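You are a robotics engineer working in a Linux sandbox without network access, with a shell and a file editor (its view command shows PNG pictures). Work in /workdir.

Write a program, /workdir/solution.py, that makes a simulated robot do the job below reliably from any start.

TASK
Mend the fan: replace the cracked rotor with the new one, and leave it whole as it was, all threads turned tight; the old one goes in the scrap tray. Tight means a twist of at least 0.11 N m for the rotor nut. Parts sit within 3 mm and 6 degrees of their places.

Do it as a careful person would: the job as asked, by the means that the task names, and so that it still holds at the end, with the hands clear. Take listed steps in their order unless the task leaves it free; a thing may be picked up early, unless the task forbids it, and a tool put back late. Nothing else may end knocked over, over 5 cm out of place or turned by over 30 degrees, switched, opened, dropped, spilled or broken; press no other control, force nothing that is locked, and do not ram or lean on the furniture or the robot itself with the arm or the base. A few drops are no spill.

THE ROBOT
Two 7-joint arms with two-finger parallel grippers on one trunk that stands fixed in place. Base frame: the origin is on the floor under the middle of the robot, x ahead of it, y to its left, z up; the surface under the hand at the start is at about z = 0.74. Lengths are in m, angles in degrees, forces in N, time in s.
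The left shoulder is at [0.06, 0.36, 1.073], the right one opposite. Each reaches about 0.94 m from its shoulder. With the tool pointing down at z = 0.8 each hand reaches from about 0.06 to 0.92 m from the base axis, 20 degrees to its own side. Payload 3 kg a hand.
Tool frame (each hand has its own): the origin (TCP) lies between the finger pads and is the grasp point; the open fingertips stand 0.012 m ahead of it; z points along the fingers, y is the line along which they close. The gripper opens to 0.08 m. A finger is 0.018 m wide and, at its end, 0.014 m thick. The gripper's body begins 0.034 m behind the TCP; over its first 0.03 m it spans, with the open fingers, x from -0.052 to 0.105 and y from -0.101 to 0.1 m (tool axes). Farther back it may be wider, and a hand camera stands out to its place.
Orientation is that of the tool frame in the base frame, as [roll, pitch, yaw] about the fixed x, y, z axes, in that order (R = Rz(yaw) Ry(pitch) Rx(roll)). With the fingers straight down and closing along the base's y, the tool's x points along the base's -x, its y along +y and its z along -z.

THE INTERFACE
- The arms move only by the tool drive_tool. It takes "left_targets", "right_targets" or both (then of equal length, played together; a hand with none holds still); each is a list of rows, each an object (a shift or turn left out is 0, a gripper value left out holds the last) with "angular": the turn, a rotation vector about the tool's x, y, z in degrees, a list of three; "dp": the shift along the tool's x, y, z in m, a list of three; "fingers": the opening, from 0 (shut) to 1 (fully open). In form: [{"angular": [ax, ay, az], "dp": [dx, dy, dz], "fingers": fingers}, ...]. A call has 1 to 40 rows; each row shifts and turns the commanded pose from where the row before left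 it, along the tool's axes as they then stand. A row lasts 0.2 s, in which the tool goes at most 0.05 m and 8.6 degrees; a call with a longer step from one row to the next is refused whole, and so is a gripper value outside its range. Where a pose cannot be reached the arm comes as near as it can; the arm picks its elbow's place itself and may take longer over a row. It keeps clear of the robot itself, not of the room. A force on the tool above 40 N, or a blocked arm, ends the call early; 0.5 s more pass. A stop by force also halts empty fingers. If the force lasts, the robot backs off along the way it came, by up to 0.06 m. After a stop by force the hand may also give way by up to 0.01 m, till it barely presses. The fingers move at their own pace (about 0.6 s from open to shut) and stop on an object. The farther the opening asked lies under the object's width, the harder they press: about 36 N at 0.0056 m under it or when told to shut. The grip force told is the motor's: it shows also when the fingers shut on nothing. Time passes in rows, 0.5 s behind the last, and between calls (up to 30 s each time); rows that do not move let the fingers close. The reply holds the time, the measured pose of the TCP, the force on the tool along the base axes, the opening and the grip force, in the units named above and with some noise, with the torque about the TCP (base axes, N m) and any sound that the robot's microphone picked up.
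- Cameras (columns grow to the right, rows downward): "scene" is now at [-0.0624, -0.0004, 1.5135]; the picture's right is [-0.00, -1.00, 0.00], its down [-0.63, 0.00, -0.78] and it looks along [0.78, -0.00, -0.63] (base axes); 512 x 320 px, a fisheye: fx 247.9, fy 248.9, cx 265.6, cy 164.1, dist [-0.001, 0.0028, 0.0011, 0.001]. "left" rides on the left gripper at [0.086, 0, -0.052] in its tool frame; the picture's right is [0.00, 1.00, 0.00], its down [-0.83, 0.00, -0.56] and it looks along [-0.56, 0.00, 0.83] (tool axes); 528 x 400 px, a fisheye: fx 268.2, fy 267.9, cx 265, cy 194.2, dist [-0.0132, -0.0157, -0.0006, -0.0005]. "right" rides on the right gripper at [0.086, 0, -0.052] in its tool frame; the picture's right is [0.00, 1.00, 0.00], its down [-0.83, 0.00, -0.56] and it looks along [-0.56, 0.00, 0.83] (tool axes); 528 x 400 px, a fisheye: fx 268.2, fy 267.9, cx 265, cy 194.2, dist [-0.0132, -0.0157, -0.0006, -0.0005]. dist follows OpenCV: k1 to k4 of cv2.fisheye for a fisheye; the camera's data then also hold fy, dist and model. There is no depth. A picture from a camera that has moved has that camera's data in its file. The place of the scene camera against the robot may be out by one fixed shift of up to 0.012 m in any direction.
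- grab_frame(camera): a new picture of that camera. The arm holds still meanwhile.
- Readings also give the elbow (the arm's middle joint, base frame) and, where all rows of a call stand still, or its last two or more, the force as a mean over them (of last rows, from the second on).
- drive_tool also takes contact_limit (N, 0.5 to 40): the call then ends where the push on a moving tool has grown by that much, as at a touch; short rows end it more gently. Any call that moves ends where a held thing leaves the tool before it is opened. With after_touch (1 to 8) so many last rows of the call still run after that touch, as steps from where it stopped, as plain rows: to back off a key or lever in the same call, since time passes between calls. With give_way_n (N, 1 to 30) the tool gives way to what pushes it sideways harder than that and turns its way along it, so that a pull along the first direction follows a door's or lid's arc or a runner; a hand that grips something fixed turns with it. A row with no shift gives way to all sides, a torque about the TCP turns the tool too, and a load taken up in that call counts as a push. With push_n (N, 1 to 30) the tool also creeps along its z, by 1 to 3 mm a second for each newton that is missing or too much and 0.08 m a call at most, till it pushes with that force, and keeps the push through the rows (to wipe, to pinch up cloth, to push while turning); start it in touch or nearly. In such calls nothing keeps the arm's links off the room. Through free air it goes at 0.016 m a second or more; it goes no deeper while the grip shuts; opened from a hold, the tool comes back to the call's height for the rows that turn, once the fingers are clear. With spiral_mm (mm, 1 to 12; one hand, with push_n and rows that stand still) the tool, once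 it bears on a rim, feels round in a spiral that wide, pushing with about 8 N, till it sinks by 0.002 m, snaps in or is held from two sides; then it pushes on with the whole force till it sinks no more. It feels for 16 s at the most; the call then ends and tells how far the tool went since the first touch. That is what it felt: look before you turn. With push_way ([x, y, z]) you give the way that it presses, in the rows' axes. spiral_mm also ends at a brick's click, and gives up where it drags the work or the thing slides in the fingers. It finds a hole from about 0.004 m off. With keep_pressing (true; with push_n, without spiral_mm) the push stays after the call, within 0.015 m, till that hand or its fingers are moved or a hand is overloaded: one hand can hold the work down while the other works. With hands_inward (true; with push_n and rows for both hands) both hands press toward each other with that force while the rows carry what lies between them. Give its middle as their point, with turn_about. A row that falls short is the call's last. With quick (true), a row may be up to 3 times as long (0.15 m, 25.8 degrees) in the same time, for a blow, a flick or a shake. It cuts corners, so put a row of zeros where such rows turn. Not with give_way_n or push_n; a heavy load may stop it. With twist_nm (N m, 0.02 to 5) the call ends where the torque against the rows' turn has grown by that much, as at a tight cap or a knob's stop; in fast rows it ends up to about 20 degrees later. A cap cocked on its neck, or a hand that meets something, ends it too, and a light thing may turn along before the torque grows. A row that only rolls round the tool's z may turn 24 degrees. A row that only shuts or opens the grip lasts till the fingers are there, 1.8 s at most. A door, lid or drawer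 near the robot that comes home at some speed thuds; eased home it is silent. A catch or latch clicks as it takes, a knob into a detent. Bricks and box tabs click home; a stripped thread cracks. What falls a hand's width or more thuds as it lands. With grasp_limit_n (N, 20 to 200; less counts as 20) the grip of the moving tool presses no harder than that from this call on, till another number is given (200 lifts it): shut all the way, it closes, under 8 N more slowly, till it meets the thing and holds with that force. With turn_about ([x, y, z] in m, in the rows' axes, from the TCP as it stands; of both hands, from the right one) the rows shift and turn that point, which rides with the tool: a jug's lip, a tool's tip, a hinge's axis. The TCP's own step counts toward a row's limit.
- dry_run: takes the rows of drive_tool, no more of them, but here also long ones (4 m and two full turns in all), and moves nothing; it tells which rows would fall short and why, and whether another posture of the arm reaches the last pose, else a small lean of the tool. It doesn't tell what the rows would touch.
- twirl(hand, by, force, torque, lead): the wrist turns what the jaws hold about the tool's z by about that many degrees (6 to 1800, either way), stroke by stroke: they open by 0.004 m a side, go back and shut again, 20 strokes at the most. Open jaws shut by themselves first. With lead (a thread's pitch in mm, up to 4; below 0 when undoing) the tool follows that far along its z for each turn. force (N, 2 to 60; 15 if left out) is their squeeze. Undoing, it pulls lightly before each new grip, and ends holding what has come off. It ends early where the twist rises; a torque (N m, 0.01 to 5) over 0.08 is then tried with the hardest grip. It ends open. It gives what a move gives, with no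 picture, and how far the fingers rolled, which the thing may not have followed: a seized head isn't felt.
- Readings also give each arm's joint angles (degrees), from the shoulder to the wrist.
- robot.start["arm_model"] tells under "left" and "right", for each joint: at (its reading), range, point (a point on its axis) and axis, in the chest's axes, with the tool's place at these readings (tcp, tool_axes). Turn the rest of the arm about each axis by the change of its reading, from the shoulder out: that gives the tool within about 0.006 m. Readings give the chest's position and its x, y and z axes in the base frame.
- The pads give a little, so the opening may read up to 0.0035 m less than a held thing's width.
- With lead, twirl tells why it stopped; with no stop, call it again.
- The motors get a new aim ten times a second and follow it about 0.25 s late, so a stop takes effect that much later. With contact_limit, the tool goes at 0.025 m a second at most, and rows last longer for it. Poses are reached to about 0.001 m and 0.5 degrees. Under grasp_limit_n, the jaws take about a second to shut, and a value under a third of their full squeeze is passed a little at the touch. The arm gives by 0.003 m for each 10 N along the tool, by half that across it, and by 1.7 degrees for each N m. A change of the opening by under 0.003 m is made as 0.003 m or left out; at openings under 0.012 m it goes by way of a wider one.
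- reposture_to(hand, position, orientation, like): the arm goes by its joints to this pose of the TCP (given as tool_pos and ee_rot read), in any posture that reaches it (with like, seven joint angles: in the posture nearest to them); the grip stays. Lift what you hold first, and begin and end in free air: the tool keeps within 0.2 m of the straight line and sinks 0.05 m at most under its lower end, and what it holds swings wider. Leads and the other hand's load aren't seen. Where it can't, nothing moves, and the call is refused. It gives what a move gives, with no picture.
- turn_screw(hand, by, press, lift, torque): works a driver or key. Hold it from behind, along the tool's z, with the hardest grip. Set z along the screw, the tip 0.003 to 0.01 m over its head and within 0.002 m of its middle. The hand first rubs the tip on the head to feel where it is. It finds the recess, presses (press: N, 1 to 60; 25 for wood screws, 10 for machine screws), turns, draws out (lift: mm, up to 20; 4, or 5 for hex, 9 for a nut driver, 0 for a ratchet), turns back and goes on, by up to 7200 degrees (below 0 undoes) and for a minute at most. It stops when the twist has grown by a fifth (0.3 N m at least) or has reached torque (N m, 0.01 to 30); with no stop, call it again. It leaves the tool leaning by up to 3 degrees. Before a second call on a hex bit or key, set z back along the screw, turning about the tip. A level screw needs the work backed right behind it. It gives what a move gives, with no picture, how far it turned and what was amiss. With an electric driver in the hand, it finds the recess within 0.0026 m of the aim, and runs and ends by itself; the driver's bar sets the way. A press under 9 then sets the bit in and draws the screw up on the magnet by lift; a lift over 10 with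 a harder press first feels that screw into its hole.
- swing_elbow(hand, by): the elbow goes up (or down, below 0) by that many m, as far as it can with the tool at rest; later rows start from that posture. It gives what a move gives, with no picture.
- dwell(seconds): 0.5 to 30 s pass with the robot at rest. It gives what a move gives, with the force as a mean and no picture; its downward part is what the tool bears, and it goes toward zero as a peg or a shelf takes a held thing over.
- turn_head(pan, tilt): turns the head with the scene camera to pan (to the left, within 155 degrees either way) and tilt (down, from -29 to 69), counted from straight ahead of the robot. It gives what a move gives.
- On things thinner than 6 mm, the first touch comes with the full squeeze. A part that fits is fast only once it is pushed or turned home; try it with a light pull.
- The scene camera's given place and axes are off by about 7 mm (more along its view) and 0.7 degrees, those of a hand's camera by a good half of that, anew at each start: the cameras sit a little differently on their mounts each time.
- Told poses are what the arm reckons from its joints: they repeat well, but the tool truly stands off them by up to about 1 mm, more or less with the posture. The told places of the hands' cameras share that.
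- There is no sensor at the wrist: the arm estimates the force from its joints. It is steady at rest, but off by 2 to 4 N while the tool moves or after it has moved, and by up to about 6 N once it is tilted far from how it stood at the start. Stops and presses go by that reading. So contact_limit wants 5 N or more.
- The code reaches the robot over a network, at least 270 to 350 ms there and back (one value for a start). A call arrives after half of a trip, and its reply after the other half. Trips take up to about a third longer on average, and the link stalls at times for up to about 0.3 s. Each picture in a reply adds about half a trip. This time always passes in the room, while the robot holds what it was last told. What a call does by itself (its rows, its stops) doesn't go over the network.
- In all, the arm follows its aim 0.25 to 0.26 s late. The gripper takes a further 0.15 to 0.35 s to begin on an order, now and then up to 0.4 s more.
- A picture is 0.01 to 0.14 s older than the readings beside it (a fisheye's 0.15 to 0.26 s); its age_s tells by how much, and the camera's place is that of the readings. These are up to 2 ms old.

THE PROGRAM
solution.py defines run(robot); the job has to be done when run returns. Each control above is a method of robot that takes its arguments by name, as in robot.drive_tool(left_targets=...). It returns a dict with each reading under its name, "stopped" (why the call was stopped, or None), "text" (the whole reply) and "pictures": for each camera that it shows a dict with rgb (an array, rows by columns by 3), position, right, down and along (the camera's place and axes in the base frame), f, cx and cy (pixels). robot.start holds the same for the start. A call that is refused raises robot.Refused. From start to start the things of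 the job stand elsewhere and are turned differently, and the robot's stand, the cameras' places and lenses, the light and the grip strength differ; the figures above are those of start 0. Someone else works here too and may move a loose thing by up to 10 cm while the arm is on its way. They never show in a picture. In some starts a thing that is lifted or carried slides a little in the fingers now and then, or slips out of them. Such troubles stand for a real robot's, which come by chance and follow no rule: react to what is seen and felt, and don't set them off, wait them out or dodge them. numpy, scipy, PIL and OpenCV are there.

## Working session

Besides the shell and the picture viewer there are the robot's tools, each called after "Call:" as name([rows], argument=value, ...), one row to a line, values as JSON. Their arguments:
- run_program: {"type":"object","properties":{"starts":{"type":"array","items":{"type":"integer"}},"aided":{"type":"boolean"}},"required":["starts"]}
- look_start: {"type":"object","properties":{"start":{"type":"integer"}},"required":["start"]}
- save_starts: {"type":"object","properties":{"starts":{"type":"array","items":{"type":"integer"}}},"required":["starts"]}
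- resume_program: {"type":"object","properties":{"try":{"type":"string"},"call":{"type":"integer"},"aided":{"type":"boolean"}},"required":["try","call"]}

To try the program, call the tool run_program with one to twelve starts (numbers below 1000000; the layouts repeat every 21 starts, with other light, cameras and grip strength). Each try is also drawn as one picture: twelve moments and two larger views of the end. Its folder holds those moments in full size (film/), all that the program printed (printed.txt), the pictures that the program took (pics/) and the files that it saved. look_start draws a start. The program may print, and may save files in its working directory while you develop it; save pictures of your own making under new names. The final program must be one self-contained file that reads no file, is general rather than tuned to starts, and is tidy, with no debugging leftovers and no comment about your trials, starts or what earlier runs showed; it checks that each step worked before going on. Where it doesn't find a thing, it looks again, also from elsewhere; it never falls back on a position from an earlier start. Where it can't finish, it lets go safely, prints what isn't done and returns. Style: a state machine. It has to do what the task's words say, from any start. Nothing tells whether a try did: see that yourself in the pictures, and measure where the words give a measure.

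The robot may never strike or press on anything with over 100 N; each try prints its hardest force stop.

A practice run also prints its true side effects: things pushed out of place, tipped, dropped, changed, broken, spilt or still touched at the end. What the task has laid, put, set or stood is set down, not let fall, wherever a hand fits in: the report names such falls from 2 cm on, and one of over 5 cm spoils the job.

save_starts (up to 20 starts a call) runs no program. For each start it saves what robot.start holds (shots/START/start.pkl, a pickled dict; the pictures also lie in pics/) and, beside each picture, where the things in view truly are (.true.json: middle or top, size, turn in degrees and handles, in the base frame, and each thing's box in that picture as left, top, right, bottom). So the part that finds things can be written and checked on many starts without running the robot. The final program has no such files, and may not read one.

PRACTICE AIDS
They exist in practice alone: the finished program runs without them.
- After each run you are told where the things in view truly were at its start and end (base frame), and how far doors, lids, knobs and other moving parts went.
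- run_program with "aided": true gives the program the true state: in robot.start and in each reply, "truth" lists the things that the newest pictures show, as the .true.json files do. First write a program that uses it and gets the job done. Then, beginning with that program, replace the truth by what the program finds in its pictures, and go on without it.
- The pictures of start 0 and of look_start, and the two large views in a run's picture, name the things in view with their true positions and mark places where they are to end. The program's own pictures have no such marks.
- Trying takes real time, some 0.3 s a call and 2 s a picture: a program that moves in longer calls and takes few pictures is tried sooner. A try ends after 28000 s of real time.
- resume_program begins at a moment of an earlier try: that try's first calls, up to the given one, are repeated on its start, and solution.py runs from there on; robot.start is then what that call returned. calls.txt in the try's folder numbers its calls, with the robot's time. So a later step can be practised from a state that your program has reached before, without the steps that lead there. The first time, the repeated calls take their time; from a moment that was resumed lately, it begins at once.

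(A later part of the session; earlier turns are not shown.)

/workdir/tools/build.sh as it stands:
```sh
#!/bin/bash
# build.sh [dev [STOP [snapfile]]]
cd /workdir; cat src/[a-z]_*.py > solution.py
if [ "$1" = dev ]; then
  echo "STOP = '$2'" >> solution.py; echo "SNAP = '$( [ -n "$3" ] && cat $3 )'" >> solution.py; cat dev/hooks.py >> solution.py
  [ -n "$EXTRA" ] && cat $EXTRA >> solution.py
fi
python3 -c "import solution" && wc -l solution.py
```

Call:
run_program(starts=[2,16,21,22,23,24,25,26,27,28,29,30], aided=true)

```text
start 2: the program ran to its end; ended at 473 s after 191 calls; force stops 0; side effects: none; picture: runs/043_start2/film.png
truly, at the start (base frame, m): new rotor middle [0.755, -0.098, 0.754], turned 177.0 degrees; front fan guard middle [0.699, 0.1, 0.901], turned -90.0 degrees; rotor nut middle [0.71, 0.1, 0.891], turned -90.0 degrees; guard clip middle [0.611, 0.1, 0.89], turned -90.0 degrees; guard clip middle [0.76, 0.014, 0.89], turned -90.0 degrees; guard clip middle [0.76, 0.186, 0.89], turned -90.0 degrees; cracked rotor middle [0.71, 0.093, 0.866], turned -90.0 degrees; scrap tray top [0.805, -0.3, 0.744], turned -90.0 degrees; little desk fan middle [0.699, 0.1, 0.816], turned -90.0 degrees
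truly, at the end (base frame, m): new rotor middle [0.575, -0.107, 0.754], turned 150.0 degrees; front fan guard middle [0.699, 0.099, 0.901], turned -90.0 degrees; rotor nut middle [0.71, 0.1, 0.891], turned -90.0 degrees; guard clip middle [0.611, 0.1, 0.89], turned -90.0 degrees; guard clip middle [0.893, 0.053, 0.748], turned -134.0 degrees; guard clip middle [0.759, 0.186, 0.89], turned -90.0 degrees; cracked rotor middle [0.711, 0.093, 0.866], turned -90.0 degrees; scrap tray top [0.805, -0.3, 0.744], turned -90.0 degrees; scrap tray middle [0.805, -0.3, 0.752], turned -90.0 degrees
[58] DROP ['clip', 0, 0.115, 0.0] [0.8244 0.1012 0.89  ]
[64] While trying to pull the clips off: the clip slipped out of the fingers.
[82] While trying to pull the clips off: the clip is out of reach.
[100] While trying to pull the clips off: the clip is out of reach.
[118] While trying to pull the clips off: the clip is out of reach.
[136] While trying to pull the clips off: the clip is out of reach.
[154] While trying to pull the clips off: the clip is out of reach.
[172] While trying to pull the clips off: the clip is out of reach.
[190] While trying to pull the clips off: the clip is out of reach.
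[191] Not done: pull the clips off; lift the guard off; take the nut off; take the cracked rotor off; put the new rotor on; turn the nut on tight; put the guard back; press the clips home; lay the cracked rotor in the scrap tray.

start 16: the program ran to its end; ended at 2423 s after 731 calls; force stops 0; side effects: none; picture: runs/043_start16/film.png
truly, at the start (base frame, m): new rotor middle [0.684, -0.057, 0.754], turned -40.0 degrees; front fan guard middle [0.699, 0.15, 0.901], turned -90.0 degrees; rotor nut middle [0.71, 0.15, 0.891], turned -90.0 degrees; guard clip middle [0.611, 0.15, 0.89], turned -90.0 degrees; guard clip middle [0.76, 0.064, 0.89], turned -90.0 degrees; guard clip middle [0.76, 0.236, 0.89], turned -90.0 degrees; cracked rotor middle [0.71, 0.143, 0.866], turned -90.0 degrees; scrap tray top [0.805, -0.25, 0.744], turned -90.0 degrees; scrap tray middle [0.805, -0.25, 0.752], turned -90.0 degrees; little desk fan middle [0.699, 0.15, 0.816], turned -90.0 degrees
truly, at the end (base frame, m): new rotor middle [0.712, 0.139, 0.866], turned -93.0 degrees; front fan guard middle [0.702, 0.146, 0.901], turned -93.0 degrees; rotor nut middle [0.713, 0.146, 0.891], turned -180.0 degrees; guard clip middle [0.594, 0.07, 0.749], turned 16.0 degrees; guard clip middle [1.104, 0.552, 0.748], turned 93.0 degrees; guard clip middle [0.743, 0.651, 0.749], turned 46.0 degrees; cracked rotor middle [0.803, -0.257, 0.758], turned -105.0 degrees; scrap tray top [0.805, -0.25, 0.744], turned -90.0 degrees; little desk fan middle [0.702, 0.146, 0.816], turned -93.0 degrees
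[86] DROP ['clip', 0, -0.02, -0.16] [ 0.689  -0.0096  0.78  ]
[92] While trying to pull the clips off: the clip slipped out of the fingers.
[167] While trying to pull the clips off: the fingers missed the clip.
[442] While trying to press the clips home: the clip is not to be seen.
[538] While trying to press the clips home: the clip is lost.
[634] While trying to press the clips home: the clip is lost.
[730] While trying to press the clips home: the clip is lost.
[731] Not done: press the clips home; lay the cracked rotor in the scrap tray.

start 21: the program ran to its end; ended at 1579 s after 514 calls; force stops 0; side effects: none; picture: runs/043_start21/film.png
truly, at the start (base frame, m): new rotor middle [0.751, -0.03, 0.754], turned 89.0 degrees; front fan guard middle [0.699, 0.15, 0.901], turned -90.0 degrees; rotor nut middle [0.71, 0.15, 0.891], turned -90.0 degrees; guard clip middle [0.611, 0.15, 0.89], turned -90.0 degrees; guard clip middle [0.76, 0.064, 0.89], turned -90.0 degrees; guard clip middle [0.76, 0.236, 0.89], turned -90.0 degrees; cracked rotor middle [0.71, 0.143, 0.866], turned -90.0 degrees; scrap tray top [0.805, -0.25, 0.744], turned -90.0 degrees; little desk fan middle [0.699, 0.15, 0.816], turned -90.0 degrees; scrap tray middle [0.805, -0.25, 0.752], turned -90.0 degrees
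truly, at the end (base frame, m): new rotor middle [0.714, 0.152, 0.866], turned 28.0 degrees; front fan guard middle [0.697, 0.149, 0.901], turned -92.0 degrees; rotor nut middle [0.708, 0.149, 0.891], turned -180.0 degrees; guard clip middle [0.609, 0.153, 0.89], turned 37.0 degrees; guard clip middle [0.754, 0.061, 0.89], turned -74.0 degrees; guard clip middle [0.761, 0.233, 0.89], turned 66.0 degrees; cracked rotor middle [0.803, -0.259, 0.758], turned -105.0 degrees; scrap tray top [0.805, -0.25, 0.744], turned -90.0 degrees; little desk fan middle [0.697, 0.149, 0.816], turned -92.0 degrees
[102] DROP ['clip', 0, 0.16, 0.06] [0.8681 0.2094 0.82  ]
[109] While trying to pull the clips off: the clip slipped out of the fingers.
[127] While trying to pull the clips off: the clip is out of reach.
[514] The fan is mended and the cracked rotor is in the tray.

start 22: the program ran to its end; ended at 1539 s after 481 calls; force stops 0; side effects: none; picture: runs/043_start22/film.png
truly, at the start (base frame, m): new rotor middle [0.775, -0.111, 0.754], turned 13.0 degrees; front fan guard middle [0.749, 0.1, 0.901], turned -90.0 degrees; rotor nut middle [0.76, 0.1, 0.891], turned -90.0 degrees; guard clip middle [0.661, 0.1, 0.89], turned -90.0 degrees; guard clip middle [0.81, 0.014, 0.89], turned -90.0 degrees; guard clip middle [0.81, 0.186, 0.89], turned -90.0 degrees; cracked rotor middle [0.76, 0.093, 0.866], turned -90.0 degrees; scrap tray top [0.855, -0.3, 0.744], turned -90.0 degrees; little desk fan middle [0.749, 0.1, 0.816], turned -90.0 degrees
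truly, at the end (base frame, m): new rotor middle [0.767, 0.106, 0.866], turned 29.0 degrees; front fan guard middle [0.75, 0.103, 0.901], turned -91.0 degrees; rotor nut middle [0.761, 0.103, 0.891], turned -33.0 degrees; guard clip middle [0.662, 0.105, 0.89], turned 106.0 degrees; guard clip middle [0.809, 0.016, 0.89], turned -44.0 degrees; guard clip middle [0.812, 0.188, 0.89], turned 86.0 degrees; cracked rotor middle [0.853, -0.307, 0.758], turned -119.0 degrees; scrap tray top [0.855, -0.3, 0.744], turned -90.0 degrees
[275] DROP ['clip', 0, -0.11, 0.05] [0.6512 0.1541 0.84  ]
[282] While trying to press the clips home: the clip slipped out of the fingers.
[403] While trying to press the clips home: the fan offers no firm grip.
[481] The fan is mended and the cracked rotor is in the tray.

start 23: the program ran to its end; ended at 1472 s after 482 calls; force stops 0; side effects: none; picture: runs/043_start23/film.png
truly, at the start (base frame, m): new rotor middle [0.755, -0.098, 0.754], turned 177.0 degrees; front fan guard middle [0.699, 0.1, 0.901], turned -90.0 degrees; rotor nut middle [0.71, 0.1, 0.891], turned -90.0 degrees; guard clip middle [0.611, 0.1, 0.89], turned -90.0 degrees; guard clip middle [0.76, 0.014, 0.89], turned -90.0 degrees; guard clip middle [0.76, 0.186, 0.89], turned -90.0 degrees; cracked rotor middle [0.71, 0.093, 0.866], turned -90.0 degrees; scrap tray top [0.805, -0.3, 0.744], turned -90.0 degrees; little desk fan middle [0.699, 0.1, 0.816], turned -90.0 degrees; scrap tray middle [0.805, -0.3, 0.752], turned -90.0 degrees
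truly, at the end (base frame, m): new rotor middle [0.696, 0.103, 0.866], turned 142.0 degrees; front fan guard middle [0.69, 0.1, 0.901], turned -98.0 degrees; rotor nut middle [0.701, 0.098, 0.891], turned 163.0 degrees; guard clip middle [0.603, 0.112, 0.89], turned -118.0 degrees; guard clip middle [0.738, 0.007, 0.89], turned -81.0 degrees; guard clip middle [0.761, 0.177, 0.89], turned 82.0 degrees; cracked rotor middle [0.803, -0.309, 0.758], turned -105.0 degrees; scrap tray top [0.805, -0.3, 0.744], turned -90.0 degrees; scrap tray middle [0.805, -0.3, 0.752], turned -90.0 degrees
[145] DROP ['nut', 0, 0.1, -0.02] [0.809  0.0785 0.89  ]
[151] While trying to take the nut off: the nut slipped out of the fingers.
[280] While trying to turn the nut on tight: loose parts had to come off, to move the fan away from the nut.
[482] The fan is mended and the cracked rotor is in the tray.

start 24: the program ran to its end; ended at 1226 s after 372 calls; force stops 0; side effects: none; picture: runs/043_start24/film.png
truly, at the start (base frame, m): new rotor middle [0.755, -0.103, 0.754], turned 121.0 degrees; front fan guard middle [0.699, 0.1, 0.901], turned -90.0 degrees; rotor nut middle [0.71, 0.1, 0.891], turned -90.0 degrees; guard clip middle [0.611, 0.1, 0.89], turned -90.0 degrees; guard clip middle [0.76, 0.014, 0.89], turned -90.0 degrees; guard clip middle [0.76, 0.186, 0.89], turned -90.0 degrees; cracked rotor middle [0.71, 0.093, 0.866], turned -90.0 degrees; scrap tray top [0.805, -0.3, 0.744], turned -90.0 degrees; little desk fan middle [0.699, 0.1, 0.816], turned -90.0 degrees; scrap tray middle [0.805, -0.3, 0.752], turned -90.0 degrees
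truly, at the end (base frame, m): new rotor middle [0.702, 0.103, 0.866], turned 153.0 degrees; front fan guard middle [0.697, 0.099, 0.901], turned -88.0 degrees; rotor nut middle [0.708, 0.1, 0.891], turned 172.0 degrees; guard clip middle [0.609, 0.096, 0.89], turned 97.0 degrees; guard clip middle [0.761, 0.016, 0.89], turned -72.0 degrees; guard clip middle [0.754, 0.187, 0.89], turned -83.0 degrees; cracked rotor middle [0.8, -0.307, 0.758], turned -120.0 degrees; scrap tray top [0.805, -0.3, 0.744], turned -90.0 degrees; scrap tray middle [0.805, -0.3, 0.752], turned -90.0 degrees
[187] DROP ['new', 0, -0.08, -0.19] [ 0.6287 -0.0888  0.77  ]
[193] While trying to put the new rotor on: the left arm stopped: out of reach.
[372] The fan is mended and the cracked rotor is in the tray.

start 25: the program ran to its end; ended at 1676 s after 540 calls; force stops 0; side effects: none; picture: runs/043_start25/film.png
truly, at the start (base frame, m): new rotor middle [0.896, 0.136, 0.754], turned 177.0 degrees; front fan guard middle [0.699, 0.25, 0.901], turned -90.0 degrees; rotor nut middle [0.71, 0.25, 0.891], turned -90.0 degrees; guard clip middle [0.611, 0.25, 0.89], turned -90.0 degrees; guard clip middle [0.76, 0.164, 0.89], turned -90.0 degrees; guard clip middle [0.76, 0.336, 0.89], turned -90.0 degrees; cracked rotor middle [0.71, 0.243, 0.866], turned -90.0 degrees; scrap tray top [0.805, -0.15, 0.744], turned -90.0 degrees; scrap tray middle [0.805, -0.15, 0.752], turned -90.0 degrees; little desk fan middle [0.699, 0.25, 0.816], turned -90.0 degrees
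truly, at the end (base frame, m): new rotor middle [0.7, 0.245, 0.866], turned 147.0 degrees; front fan guard middle [0.694, 0.242, 0.901], turned -95.0 degrees; rotor nut middle [0.706, 0.24, 0.891], turned 172.0 degrees; guard clip middle [0.607, 0.248, 0.89], turned -87.0 degrees; guard clip middle [0.749, 0.151, 0.89], turned -125.0 degrees; guard clip middle [0.762, 0.322, 0.89], turned 83.0 degrees; cracked rotor middle [0.805, -0.158, 0.758], turned -90.0 degrees; scrap tray top [0.805, -0.15, 0.744], turned -90.0 degrees; little desk fan middle [0.696, 0.241, 0.816], turned -95.0 degrees
[51] While trying to bring the new rotor within reach: the left arm stopped: stopped in row 10 (left hand): the held thing left the tool; the commanded pose is now the measured one.
[205] DROP ['cracked', 0, -0.02, -0.2] [0.6891 0.0494 0.78  ]
[212] While trying to take the cracked rotor off: the left arm stopped: out of reach.
[217] While trying to take the cracked rotor off: the cracked rotor met something on its way down.
[222] While trying to take the cracked rotor off: the cracked rotor met something on its way down.
[230] While trying to take the cracked rotor off: the cracked rotor met something on its way down.
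[235] While trying to take the cracked rotor off: the cracked rotor met something on its way down.
[243] While trying to take the cracked rotor off: the cracked rotor met something on its way down.
[274] While trying to put the new rotor on: the new rotor did not come to its seat.
[380] While trying to put the guard back: the guard slipped out of the fingers.
[413] While trying to press the clips home: the clip slipped out of the fingers.
[540] The fan is mended and the cracked rotor is in the tray.

start 26: the program ran to its end; ended at 1208 s after 381 calls; force stops 0; side effects: none; picture: runs/043_start26/film.png
truly, at the start (base frame, m): new rotor middle [0.697, 0.005, 0.754], turned -99.0 degrees; front fan guard middle [0.699, 0.2, 0.901], turned -90.0 degrees; rotor nut middle [0.71, 0.2, 0.891], turned -90.0 degrees; guard clip middle [0.611, 0.2, 0.89], turned -90.0 degrees; guard clip middle [0.76, 0.114, 0.89], turned -90.0 degrees; guard clip middle [0.76, 0.286, 0.89], turned -90.0 degrees; cracked rotor middle [0.71, 0.193, 0.866], turned -90.0 degrees; scrap tray top [0.805, -0.2, 0.744], turned -90.0 degrees; little desk fan middle [0.699, 0.2, 0.816], turned -90.0 degrees; scrap tray middle [0.805, -0.2, 0.752], turned -90.0 degrees
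truly, at the end (base frame, m): new rotor middle [0.703, 0.202, 0.866], turned 145.0 degrees; front fan guard middle [0.698, 0.198, 0.901], turned -93.0 degrees; rotor nut middle [0.709, 0.198, 0.891], turned 171.0 degrees; guard clip middle [0.61, 0.204, 0.89], turned -67.0 degrees; guard clip middle [0.754, 0.11, 0.89], turned -90.0 degrees; guard clip middle [0.763, 0.281, 0.89], turned 58.0 degrees; cracked rotor middle [0.801, -0.203, 0.758], turned -165.0 degrees; scrap tray top [0.805, -0.2, 0.744], turned -90.0 degrees; little desk fan middle [0.698, 0.199, 0.816], turned -93.0 degrees
[106] DROP ['guard', 0, -0.02, 0.21] [0.6897 0.409  0.77  ]
[113] While trying to lift the guard off: the left arm stopped: out of reach.
[381] The fan is mended and the cracked rotor is in the tray.

start 27: the program ran to its end; ended at 2022 s after 639 calls; force stops 0; side effects: none; picture: runs/043_start27/film.png
truly, at the start (base frame, m): new rotor middle [0.695, -0.092, 0.754], turned 88.0 degrees; front fan guard middle [0.749, 0.1, 0.901], turned -90.0 degrees; rotor nut middle [0.76, 0.1, 0.891], turned -90.0 degrees; guard clip middle [0.661, 0.1, 0.89], turned -90.0 degrees; guard clip middle [0.81, 0.014, 0.89], turned -90.0 degrees; guard clip middle [0.81, 0.186, 0.89], turned -90.0 degrees; cracked rotor middle [0.76, 0.093, 0.866], turned -90.0 degrees; scrap tray top [0.855, -0.3, 0.744], turned -90.0 degrees; little desk fan middle [0.749, 0.1, 0.816], turned -90.0 degrees; scrap tray middle [0.855, -0.3, 0.752], turned -90.0 degrees
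truly, at the end (base frame, m): new rotor middle [0.764, 0.101, 0.866], turned 33.0 degrees; front fan guard middle [0.746, 0.097, 0.901], turned -88.0 degrees; rotor nut middle [0.758, 0.098, 0.891], turned -25.0 degrees; guard clip middle [0.721, 0.529, 0.749], turned 150.0 degrees; guard clip middle [0.783, 0.53, 0.749], turned -14.0 degrees; guard clip middle [0.759, 0.59, 0.749], turned 73.0 degrees; cracked rotor middle [0.851, -0.307, 0.758], turned -120.0 degrees; scrap tray top [0.855, -0.3, 0.744], turned -90.0 degrees
[318] DROP ['clip', 0, -0.05, -0.11] [ 0.7106 -0.0077  0.77  ]
[326] While trying to press the clips home: the clip slipped out of the fingers.
[354] While trying to press the clips home: the fan offers no firm grip.
[372] While trying to press the clips home: the fan offers no firm grip.
[390] While trying to press the clips home: the fan offers no firm grip.
[408] While trying to press the clips home: the fan offers no firm grip.
[437] While trying to press the clips home: a clip did not snap home.
[582] While trying to press the clips home: loose parts had to come off, to move the fan away from the clip.
[595] While trying to put the guard back: the guard slipped out of the fingers.
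[639] Not done: press the clips home; lay the cracked rotor in the scrap tray.

start 28: the program ran to its end; ended at 1597 s after 507 calls; force stops 0; side effects: none; picture: runs/043_start28/film.png
truly, at the start (base frame, m): new rotor middle [0.817, -0.01, 0.754], turned -73.0 degrees; front fan guard middle [0.699, 0.2, 0.901], turned -90.0 degrees; rotor nut middle [0.71, 0.2, 0.891], turned -90.0 degrees; guard clip middle [0.611, 0.2, 0.89], turned -90.0 degrees; guard clip middle [0.76, 0.114, 0.89], turned -90.0 degrees; guard clip middle [0.76, 0.286, 0.89], turned -90.0 degrees; cracked rotor middle [0.71, 0.193, 0.866], turned -90.0 degrees; scrap tray top [0.805, -0.2, 0.744], turned -90.0 degrees; scrap tray middle [0.805, -0.2, 0.752], turned -90.0 degrees; little desk fan middle [0.699, 0.2, 0.816], turned -90.0 degrees
truly, at the end (base frame, m): new rotor middle [0.708, 0.192, 0.866], turned -89.0 degrees; front fan guard middle [0.696, 0.2, 0.901], turned -90.0 degrees; rotor nut middle [0.708, 0.199, 0.891], turned 6.0 degrees; guard clip middle [0.609, 0.199, 0.89], turned -82.0 degrees; guard clip middle [0.758, 0.114, 0.89], turned -89.0 degrees; guard clip middle [0.757, 0.285, 0.89], turned -43.0 degrees; cracked rotor middle [0.798, -0.202, 0.758], turned -166.0 degrees; scrap tray top [0.805, -0.2, 0.744], turned -90.0 degrees; little desk fan middle [0.698, 0.199, 0.816], turned -90.0 degrees
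[83] DROP ['clip', 0, 0.12, -0.01] [0.8298 0.1887 0.88  ]
[89] While trying to pull the clips off: the clip slipped out of the fingers.
[507] The fan is mended and the cracked rotor is in the tray.

start 29: the program ran to its end; ended at 1293 s after 418 calls; force stops 0; side effects: none; picture: runs/043_start29/film.png
truly, at the start (base frame, m): new rotor middle [0.843, -0.075, 0.754], turned -93.0 degrees; front fan guard middle [0.699, 0.15, 0.901], turned -90.0 degrees; rotor nut middle [0.71, 0.15, 0.891], turned -90.0 degrees; guard clip middle [0.611, 0.15, 0.89], turned -90.0 degrees; guard clip middle [0.76, 0.064, 0.89], turned -90.0 degrees; guard clip middle [0.76, 0.236, 0.89], turned -90.0 degrees; cracked rotor middle [0.71, 0.143, 0.866], turned -90.0 degrees; scrap tray top [0.805, -0.25, 0.744], turned -90.0 degrees; little desk fan middle [0.699, 0.15, 0.816], turned -90.0 degrees; scrap tray middle [0.805, -0.25, 0.752], turned -90.0 degrees
truly, at the end (base frame, m): new rotor middle [0.707, 0.139, 0.866], turned -89.0 degrees; front fan guard middle [0.696, 0.146, 0.901], turned -90.0 degrees; rotor nut middle [0.708, 0.146, 0.891], turned 148.0 degrees; guard clip middle [0.609, 0.146, 0.89], turned -84.0 degrees; guard clip middle [0.757, 0.061, 0.89], turned -74.0 degrees; guard clip middle [0.757, 0.232, 0.89], turned 76.0 degrees; cracked rotor middle [0.804, -0.258, 0.758], turned -104.0 degrees; scrap tray top [0.805, -0.25, 0.744], turned -90.0 degrees; little desk fan middle [0.697, 0.146, 0.816], turned -90.0 degrees
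[194] DROP ['new', 0, 0.03, 0.19] [0.7404 0.3385 0.77  ]
[201] While trying to put the new rotor on: the left arm stopped: out of reach.
[350] While trying to press the clips home: the clip is no longer where it was.
[418] The fan is mended and the cracked rotor is in the tray.

start 30: the program ran to its end; ended at 2325 s after 722 calls; force stops 0; side effects: none; picture: runs/043_start30/film.png
truly, at the start (base frame, m): new rotor middle [0.811, -0.11, 0.754], turned 77.0 degrees; front fan guard middle [0.699, 0.1, 0.901], turned -90.0 degrees; rotor nut middle [0.71, 0.1, 0.891], turned -90.0 degrees; guard clip middle [0.611, 0.1, 0.89], turned -90.0 degrees; guard clip middle [0.76, 0.014, 0.89], turned -90.0 degrees; guard clip middle [0.76, 0.186, 0.89], turned -90.0 degrees; cracked rotor middle [0.71, 0.093, 0.866], turned -90.0 degrees; scrap tray top [0.805, -0.3, 0.744], turned -90.0 degrees; little desk fan middle [0.699, 0.1, 0.816], turned -90.0 degrees
truly, at the end (base frame, m): new rotor middle [0.704, 0.104, 0.866], turned 150.0 degrees; front fan guard middle [0.698, 0.101, 0.901], turned -90.0 degrees; rotor nut middle [0.709, 0.101, 0.891], turned 53.0 degrees; guard clip middle [0.61, 0.101, 0.89], turned 19.0 degrees; guard clip middle [0.759, 0.015, 0.89], turned -54.0 degrees; guard clip middle [0.759, 0.186, 0.89], turned 66.0 degrees; cracked rotor middle [0.801, -0.308, 0.758], turned -120.0 degrees; scrap tray top [0.805, -0.3, 0.744], turned -90.0 degrees; scrap tray middle [0.805, -0.3, 0.752], turned -90.0 degrees
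[38] While trying to bring the new rotor within reach: the new rotor slipped out of the fingers.
[275] While trying to put the guard back: the guard did not come to its seat.
[367] DROP ['clip', 0, -0.12, -0.04] [0.5904 0.0606 0.77  ]
[375] While trying to press the clips home: the clip slipped out of the fingers.
[480] While trying to press the clips home: loose parts had to come off, to move the fan away from the clip.
[573] While trying to press the clips home: the clip slipped out of the fingers.
[722] The fan is mended and the cracked rotor is in the tray.
```

```bash
cd /workdir && tools/build.sh && wc -l solution.py src/*.py && ls runs | tail -30
```

```text
1822 solution.py
  1822 solution.py
    91 src/a_geometry.py
   127 src/b_shapes.py
   315 src/c_vision.py
   218 src/d_reach.py
   200 src/e_arm.py
   489 src/f_bench.py
   130 src/g_rescue.py
   252 src/h_job.py
  3644 total
041_start165
041_start166
041_start167
041_start168
041_start169
041_start170
042_start0
042_start1
042_start10
042_start11
042_start16
042_start2
042_start3
042_start4
042_start5
042_start7
042_start8
042_start9
043_start16
043_start2
043_start21
043_start22
043_start23
043_start24
043_start25
043_start26
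043_start27
043_start28
043_start29
043_start30
```

```bash
cd /workdir && cat src/h_job.py
```

```text
# ---------------------------------------------------------------- the job

class State(Enum):
    """The steps of the job, in their order."""
    SURVEY = 'find the fan, the new rotor and the scrap tray'
    FETCH = 'bring the new rotor within reach'
    UNCLIP = 'pull the clips off'
    OPEN = 'lift the guard off'
    UNSCREW = 'take the nut off'
    REMOVE = 'take the cracked rotor off'
    MOUNT = 'put the new rotor on'
    SCREW = 'turn the nut on tight'
    CLOSE = 'put the guard back'
    CLIP = 'press the clips home'
    SCRAP = 'lay the cracked rotor in the scrap tray'
    DONE = 'done'


class Job(Rescue):
    """A state machine: each state has a method of its name, which gives the next state or raises Setback."""

    TRIES = 8

    def survey(self):
        left_view, right_view = self.left.look(), self.right.look()
        self.note_bare_table(left_view)
        self.note_bare_table(right_view)
        self.spot(left_view, self.fan, 0.5, TABLE)
        self.calibrate(self.left, self.fan)
        self.fan_home.pose = self.fan.pose
        for thing in (self.tray, self.new):
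            if not self.spot(right_view, thing, 0.5, TABLE):
                self.locate(self.right, thing)
        for thing in (self.fan, self.tray, self.new):
            self.bare |= np.linalg.norm(self.cells - thing.pose.p * [1, 1, 0], axis=-1) < thing.kind.radius + 0.01
        for part in (self.guard, self.nut, self.old, *self.clips):
            part.pose = self.place_of(part)
        self.clips.sort(key=lambda clip: -apart(clip.pose.p, SHOULDER['left']))
        return State.FETCH

    def fetch(self):
        self.locate(self.handiest(self.new) or self.left, self.new)
        self.ferry(self.new, self.left)
        self.put_fan_back()
        self.calibrate(self.right, self.new)
        return State.UNCLIP

    def unclip(self):
        for clip in filter(self.on_fan, self.clips):
            self.take_off(clip)
        return State.OPEN

    def open(self):
        if self.on_fan(self.guard):
            self.take_off(self.guard)
        return State.UNSCREW

    def centre_on_nut(self):
        """Bring the open fingers round the nut on the shaft; gives how far it stands above its seat."""
        arm, nut = self.left, self.nut
        R = attitude(outward('left', self.fan.pose.p))
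        if apart(arm.aim.p, self.fan.pose.p) > 0.004:
            self.locate(arm, self.fan)
            arm.travel(Pose(self.place_of(nut).p + UP * 0.05, R), width=0.046, still=0)
        arm.move(Pose(arm.aim.p, R), still=2)
        view = arm.look()
        self.follow_fan(view)
        place = self.place_of(nut)
        fits = [fit([view], NUT.shape, place + UP * rise, THREADED) for rise in (0, 0.004, 0.008)]
        nut.pose, match, _ = max(fits, key=lambda result: result[1])
        if match < 0.35:
            nut.astray = True
            raise Setback('the nut is not on the shaft')
        arm.settle(Pose(nut.pose.p + UP * NUT.grip, R))
        return nut.pose.p[2] - place.p[2]

    def unscrew(self):
        arm = self.left
        for by, force in [(-20, 50)] + [(-1100, 20)] * 6:
            if self.on_table(self.nut):
                return State.REMOVE
            self.centre_on_nut()
            arm.twirl(by, force)
            if 'come off' in arm.stopped and arm.grips(NUT.width):
                self.nut.pose = Pose(arm.pose.p - UP * NUT.grip)
                arm.take(self.nut)
                arm.move(arm.aim + UP * 0.02, step=0.004)
                self.park(arm)
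        raise Setback('the nut did not come off')

    def remove(self):
        left, right, old = self.left, self.right, self.old
        self.locate(left, old)
        if not self.on_table(old):
            old.seat = self.new.seat = Pose(old.seat.p, spin(old.pose.yaw - self.fan.pose.yaw))
            if self.grip_on(right, old, old.pose.p + polar(0.005, 45), self.tray_leans()):
                self.lay_in_tray()
            else:
                self.obtain(left, old)
                self.park(left)
        return State.MOUNT

    def mount(self):
        arm = self.left
        self.locate(arm, self.fan)
        self.obtain(arm, self.new)
        self.thread_on(self.new, SHAFT_TOP, [self.place_of(self.new).yaw + turn for turn in (0, 120, 240)])
        arm.release()
        self.follow_fan(self.locate(arm, self.new))
        return State.MOUNT if self.on_table(self.new) else State.SCREW

    def screw(self):
        arm = self.left
        if self.on_table(self.new):
            return State.MOUNT
        if self.on_table(self.nut):
            self.locate(arm, self.fan)
            self.obtain(arm, self.nut)
            self.thread_on(self.nut, SHAFT_TOP, ALL_ROUND, short=0.0078)
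            arm.twirl(720, 15)
        for _ in range(8):
            self.centre_on_nut()
            arm.twirl(1000, 15, torque=1.5 * TIGHT)
            if 'twist' in arm.stopped and self.centre_on_nut() < 0.0015 and self.tighten():
                arm.move(arm.aim + UP * 0.03, step=0.015)
                return State.CLOSE
        raise Setback('the nut did not come tight')

    def tighten(self):
        """Turn the seated nut a little further with a hard grip; True if it holds against that."""
        arm = self.left
        self.grasp(arm, self.nut)
        idle, twists = arm.torque, []
        for _ in range(8):
            arm.move(arm.aim @ Pose(R=spin(1.7)), still=2)
            twists.append(arm.torque)
        arm.jaws(0.046)
        return np.percentile(twists, 75) - (idle + arm.torque) / 2 > 1.2 * TIGHT

    def close(self):
        arm = self.left
        if self.on_table(self.guard):
            self.locate(arm, self.fan)
            self.clear_round_fan()
            self.obtain(arm, self.guard, turns=(-60, 60))
            self.thread_on(self.guard, STUD_TOP, [self.fan.pose.yaw])
            arm.release()
        self.locate(arm, self.guard)
        if self.on_table(self.guard):
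            raise Setback('the guard is not on the fan')
        self.fan.kind = SHUT_FAN
        return State.CLIP

    def clip(self):
        if self.fan.kind is OPEN_FAN:
            return State.CLOSE
        for clip in self.clips:
            if not clip.done:
                self.push_on(clip)
        self.locate(self.left, self.fan)
        self.put_fan_back()
        return State.SCRAP

    def push_on(self, clip):
        """Set a clip on its stud and press it home."""
        arm = self.left
        self.locate(arm, self.fan)
        place = self.place_of(clip).p
        yaws = [bearing(place - self.fan.pose.p) + turn for turn in (0, -9, 9, -18, 18, 180, 171, 189, 162, 198)]
        leans = self.leans_at(arm, clip, place, yaws)
        if not leans:
            self.put_fan_back()
            raise Setback('a stud is out of reach')
        R = self.grip_on(arm, clip, place, leans, yaws).R
        arm.snapped = False
        if self.on_table(clip):
            self.obtain(arm, clip, leans)
            turn = clip.pose.yaw - bearing(-arm.pose.R[:, 0])
            self.thread_on(clip, STUD_TOP, [yaw + turn for yaw in yaws], short=0.001)
            arm.release(margin=0.011)
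        self.locate(arm, clip)
        if self.on_table(clip):
            raise Setback('a clip is not on its stud')
        clip.done = arm.snapped or self.press_home(clip.pose.p, R)
        if not clip.done:
            self.pull_off(clip)
            raise Setback('a clip did not snap home')

    def press_home(self, place, R):
        """Press on a clip with the shut fingertips; True if it snapped."""
        arm = self.left
        edge = (np.clip(-0.05 * R[2, 0], -0.007, 0.007), 0, 0.012)
        touch = Pose(place + UP * CLIP.height - R @ edge, R)
        arm.travel(touch + UP * 0.01, width=0, still=5)
        arm.bear_down(touch, 34, stride=0.004)
        arm.move(touch + UP * 0.012, step=0.004)
        return arm.snapped

    def tray_leans(self):
        return self.leans_at(self.right, self.old, self.tray.pose.p + (0.005, 0, 0))

    def lay_in_tray(self):
        arm = self.right
        self.locate(arm, self.tray)
        self.obtain(arm, self.old, self.tray_leans())
        tool = self.placing(arm, self.tray.pose.p, TRAY_FLOOR)
        if tool is None:
            raise Setback('the scrap tray is out of reach')
        self.set_down(arm, tool)
        self.old.done = True

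    def scrap(self):
        arm, old, tray = self.right, self.old, self.tray
        if not old.done:
            self.ferry(old, arm, self.tray_leans())
            self.lay_in_tray()
        old.done = self.spot(self.locate(arm, tray), old, 0.02) and apart(old.pose.p, tray.pose.p) < 0.02
        if not old.done:
            raise Setback('the cracked rotor does not lie in the tray')
        return State.DONE

    def withdraw(self):
        """Set down whatever is held, and take both hands away."""
        for step in (self.free_hands, self.put_fan_back, lambda: self.use(self.left), lambda: self.use(self.right)):
            try:
                step()
            except self.setbacks as setback:
                print(f'While withdrawing: {setback}.')

    def run(self, state=State.SURVEY):
        tries = dict.fromkeys(State, 0)
        while state is not State.DONE and tries[state] < self.TRIES:
            tries[state] += 1
            try:
                self.free_hands()
                self.recover()
                state = getattr(self, state.name.lower())()
            except self.setbacks as setback:
                print(f'While trying to {state.value}: {setback}.')
                tries[state] += getattr(setback, 'weight', 1) - 1
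        self.withdraw()
        steps = list(State)
        undone = [step.value for step in steps[steps.index(state):-1]]
        if undone:
            print('Not done: ' + '; '.join(undone) + '.')
        else:
            print('The fan is mended and the cracked rotor is in the tray.')


def run(robot):
    Job(robot).run()
```

```bash
cd /workdir && cat src/g_rescue.py
```

```text
# ---------------------------------------------------------------- fallen parts

MIDDLE_LEAN = -12  # close over the table, the hand can lean farther with its camera on top
PADS = 0.001  # how much the finger pads give


class Rescue(Bench):
    """The ways to get back a part that has slipped out of the fingers."""

    def recover(self):
        for part in self.things:
            for _ in range(5):
                if part.astray:
                    self.spot(self.use(self.left).look_at(self.fan.pose.p), self.fan, 0.04)
                    self.search(part)
                    part.astray = not self.stands_properly(part)
                if part.astray:
                    self.stand_up(part)
            if part.astray:
                raise Setback(f'the {part.name} does not stand upright')
        if len(self.lane):
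            self.put_fan_back()

    def nearer_arm(self, point):
        return self.use(min(self.sighted_arms(), key=lambda arm: apart(point, SHOULDER[arm.side])))

    def search(self, part):
        """Look from all round at where a part fell, then at other places, and at last at the part from close by."""
        places = [part.pose.p, *self.lookouts(self.left, self.right)]
        for place in sorted(places, key=lambda place: apart(place, places[0])):
            views = self.nearer_arm(place).look_round(place, CRUISE + 0.04)
            if self.spot_tumbled(views, part, place, 0.25):
                views = self.close_views(self.nearer_arm(part.pose.p), part)
                if self.spot_tumbled(views, part, part.pose.p, 0.025):
                    return
        part.pose = Pose(places[0])
        raise Mishap(f'the {part.name} is lost')

    def spot_tumbled(self, views, part, near, radius):
        """Look in the views, and then past the fan, for a part that rests any way up on the table or on something."""
        def rests(pose):
            in_stand = apart(pose.p, self.fan.pose.p) < FAN_FOOT - 0.008 and pose.p[2] < TABLE + 0.085
            return not in_stand and clearance(specks(pose(part.kind.hull)), self.obstacles(part)) < 0.018

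        cage = self.fan.pose(np.vstack([self.fan.kind.hull, ring(0.078, 0.1)]))
        return any(self.claim(part, filter(rests, find_tumbled(sights, part.kind, near, radius)))
                   for sights in (views, [view.past(cage) for view in views]))

    def close_views(self, arm, part):
        views = []
        top = part.pose(part.kind.hull)[:, 2].max()
        for quarter in (75, -15, -105, -180):
            yaw = outward(arm.side, part.pose.p) + quarter * SIGN[arm.side]
            poses = [Pose(part.pose.p - polar(0.015, yaw + turn), attitude(yaw + turn)).at(top + rise)
                     for rise in np.arange(0.025 + part.kind.radius / 3, 0.25, 0.025) for turn in (0, -25, 25)]
            room = self.finger_room(poses, [0.08] * len(poses), part)
            free = np.isfinite(self.costs(arm, poses, part)) & (room > 0.012)
            if free.any():
                arm.travel(poses[free.argmax()], width=0.08)
            views.append(arm.look() if free.any() else arm.look_at(part.pose.p, turn=quarter * SIGN[arm.side] / 2))
        return views

    def stands_properly(self, part):
        """Whether a part stands upright on the table, in the tray or on its seat."""
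        pose, seat = part.pose, self.place_of(part)
        if apart(pose.p, seat.p) < 0.003:
            z, play = seat.p[2], 0.01 if part is self.nut else 0.003
        else:
            z, play = TRAY_FLOOR if apart(pose.p, self.tray.pose.p) < 0.08 else TABLE, 0.003
        if pose.tilt > (25 if part.kind.small else 4) or abs(pose.p[2] - z) > play:
            return False
        part.pose = upright(pose.p, z, pose.yaw)
        return True

    @staticmethod
    def tumbled_grips(kind, pose):
        """Grips on a part that lies anyhow: the tool's pose, the width held, and how far it is from the usual grip."""
        frame = spin(bearing(pose.R[:, 2])) @ rotation([0, pose.tilt, 0])
        across = [(frame @ attitude(yaw, lean), abs(lean - MIDDLE_LEAN * kind.small))
                  for yaw in ALL_ROUND for lean in range(-180, 180, 6)]
        if kind.small:
            askew = [(attitude(bearing(pose.R[:, 2]) + turn, lean), 200 + 4 * abs(wrap(turn, 90)))
                     for turn in ALL_ROUND for lean in LEANS if turn % 180 and pose.flat]
            middle, hull = pose(UP * 0.0095), pose(kind.hull)
            floor, highest = max(TABLE, hull[:, 2].min()), kind.radius - 0.002 if pose.flat else 0.6 * kind.height
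            return [(Pose(middle, R).at(floor + lift + tip_depth(R)), np.ptp(hull @ R[:, 1]) - PADS, skew + 2000 * lift)
                    for R, skew in across + askew if R[2, 2] < -0.6 and abs(R[2, 1]) < 0.1
                    for lift in np.linspace(0.002, highest, 3)]
        grips = [(Pose(pose(UP * (kind.grip - 0.012 + tip_depth(frame.T @ R))), R), kind.width, skew)
                 for R, skew in across if R[2, 2] < -0.6 and skew < 40]
        by_ear = [(pose @ Pose(point, attitude(bearing(point), -skew, roll)), width, 100 + skew)
                  for point, width in kind.ears for skew in range(0, 181, 6) for roll in (0, 180)]
        return grips + [grip for grip in by_ear if grip[0].R[2, 2] < -0.4]

    def stand_up(self, part):
        """Pick a part up as it lies, and set it on the table as nearly upright as the hand allows."""
        choices = self.tumbled_grips(part.kind, part.pose)
        if not choices:
            raise Setback(f'the {part.name} offers no grip')
        grips, widths, skews = zip(*choices)
        room = self.finger_room(grips, np.add(widths, 0.012), part)
        cramped = np.where(room > -0.003, -3000 * np.minimum(room, 0.004), np.inf)
        costs = {arm: 0.3 * self.costs(arm, grips, part, barely=True) + skews + cramped for arm in self.sighted_arms()}
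        arm = min(costs, key=lambda arm: costs[arm].min() + 60 * apart(part.pose.p, SHOULDER[arm.side]))
        if not np.isfinite(costs[arm].min()):
            return self.uncover(part, grips)
        grip, width = grips[costs[arm].argmin()], widths[costs[arm].argmin()]
        self.use(arm).travel(grip + 0.035 * unit(UP - grip.R[2, 1] * grip.R[:, 1]), width=width + 0.012)
        arm.stretch_to(grip)
        self.grasp(arm, part, width, play=0.009 * part.kind.small)
        if part.kind.small and part.pose.flat:
            squared = wrap(bearing(grip.R[:, 1]) - bearing(part.pose.R[:, 2]), 90)
            part.pose = Pose(grip.p, spin(squared)) @ (part.pose + -grip.p)
        arm.take(part)
        if arm.feel(arm.aim + UP * 0.05, limit=9, step=0.004):
            arm.release()
            raise Setback(f'the {part.name} is caught')
        arm.check_hold()
        self.park(arm)

    def uncover(self, part, grips):
        """Take away what keeps the fingers from a part: what stands near it, or the rotor if it lies in the fan."""
        if self.on_table(part):
            self.make_way(part, grips)
        elif self.topmost() in (self.old, self.new):
            self.take_off(self.topmost())
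        else:
            raise Setback(f'the fingers cannot get at the {part.name}')
```

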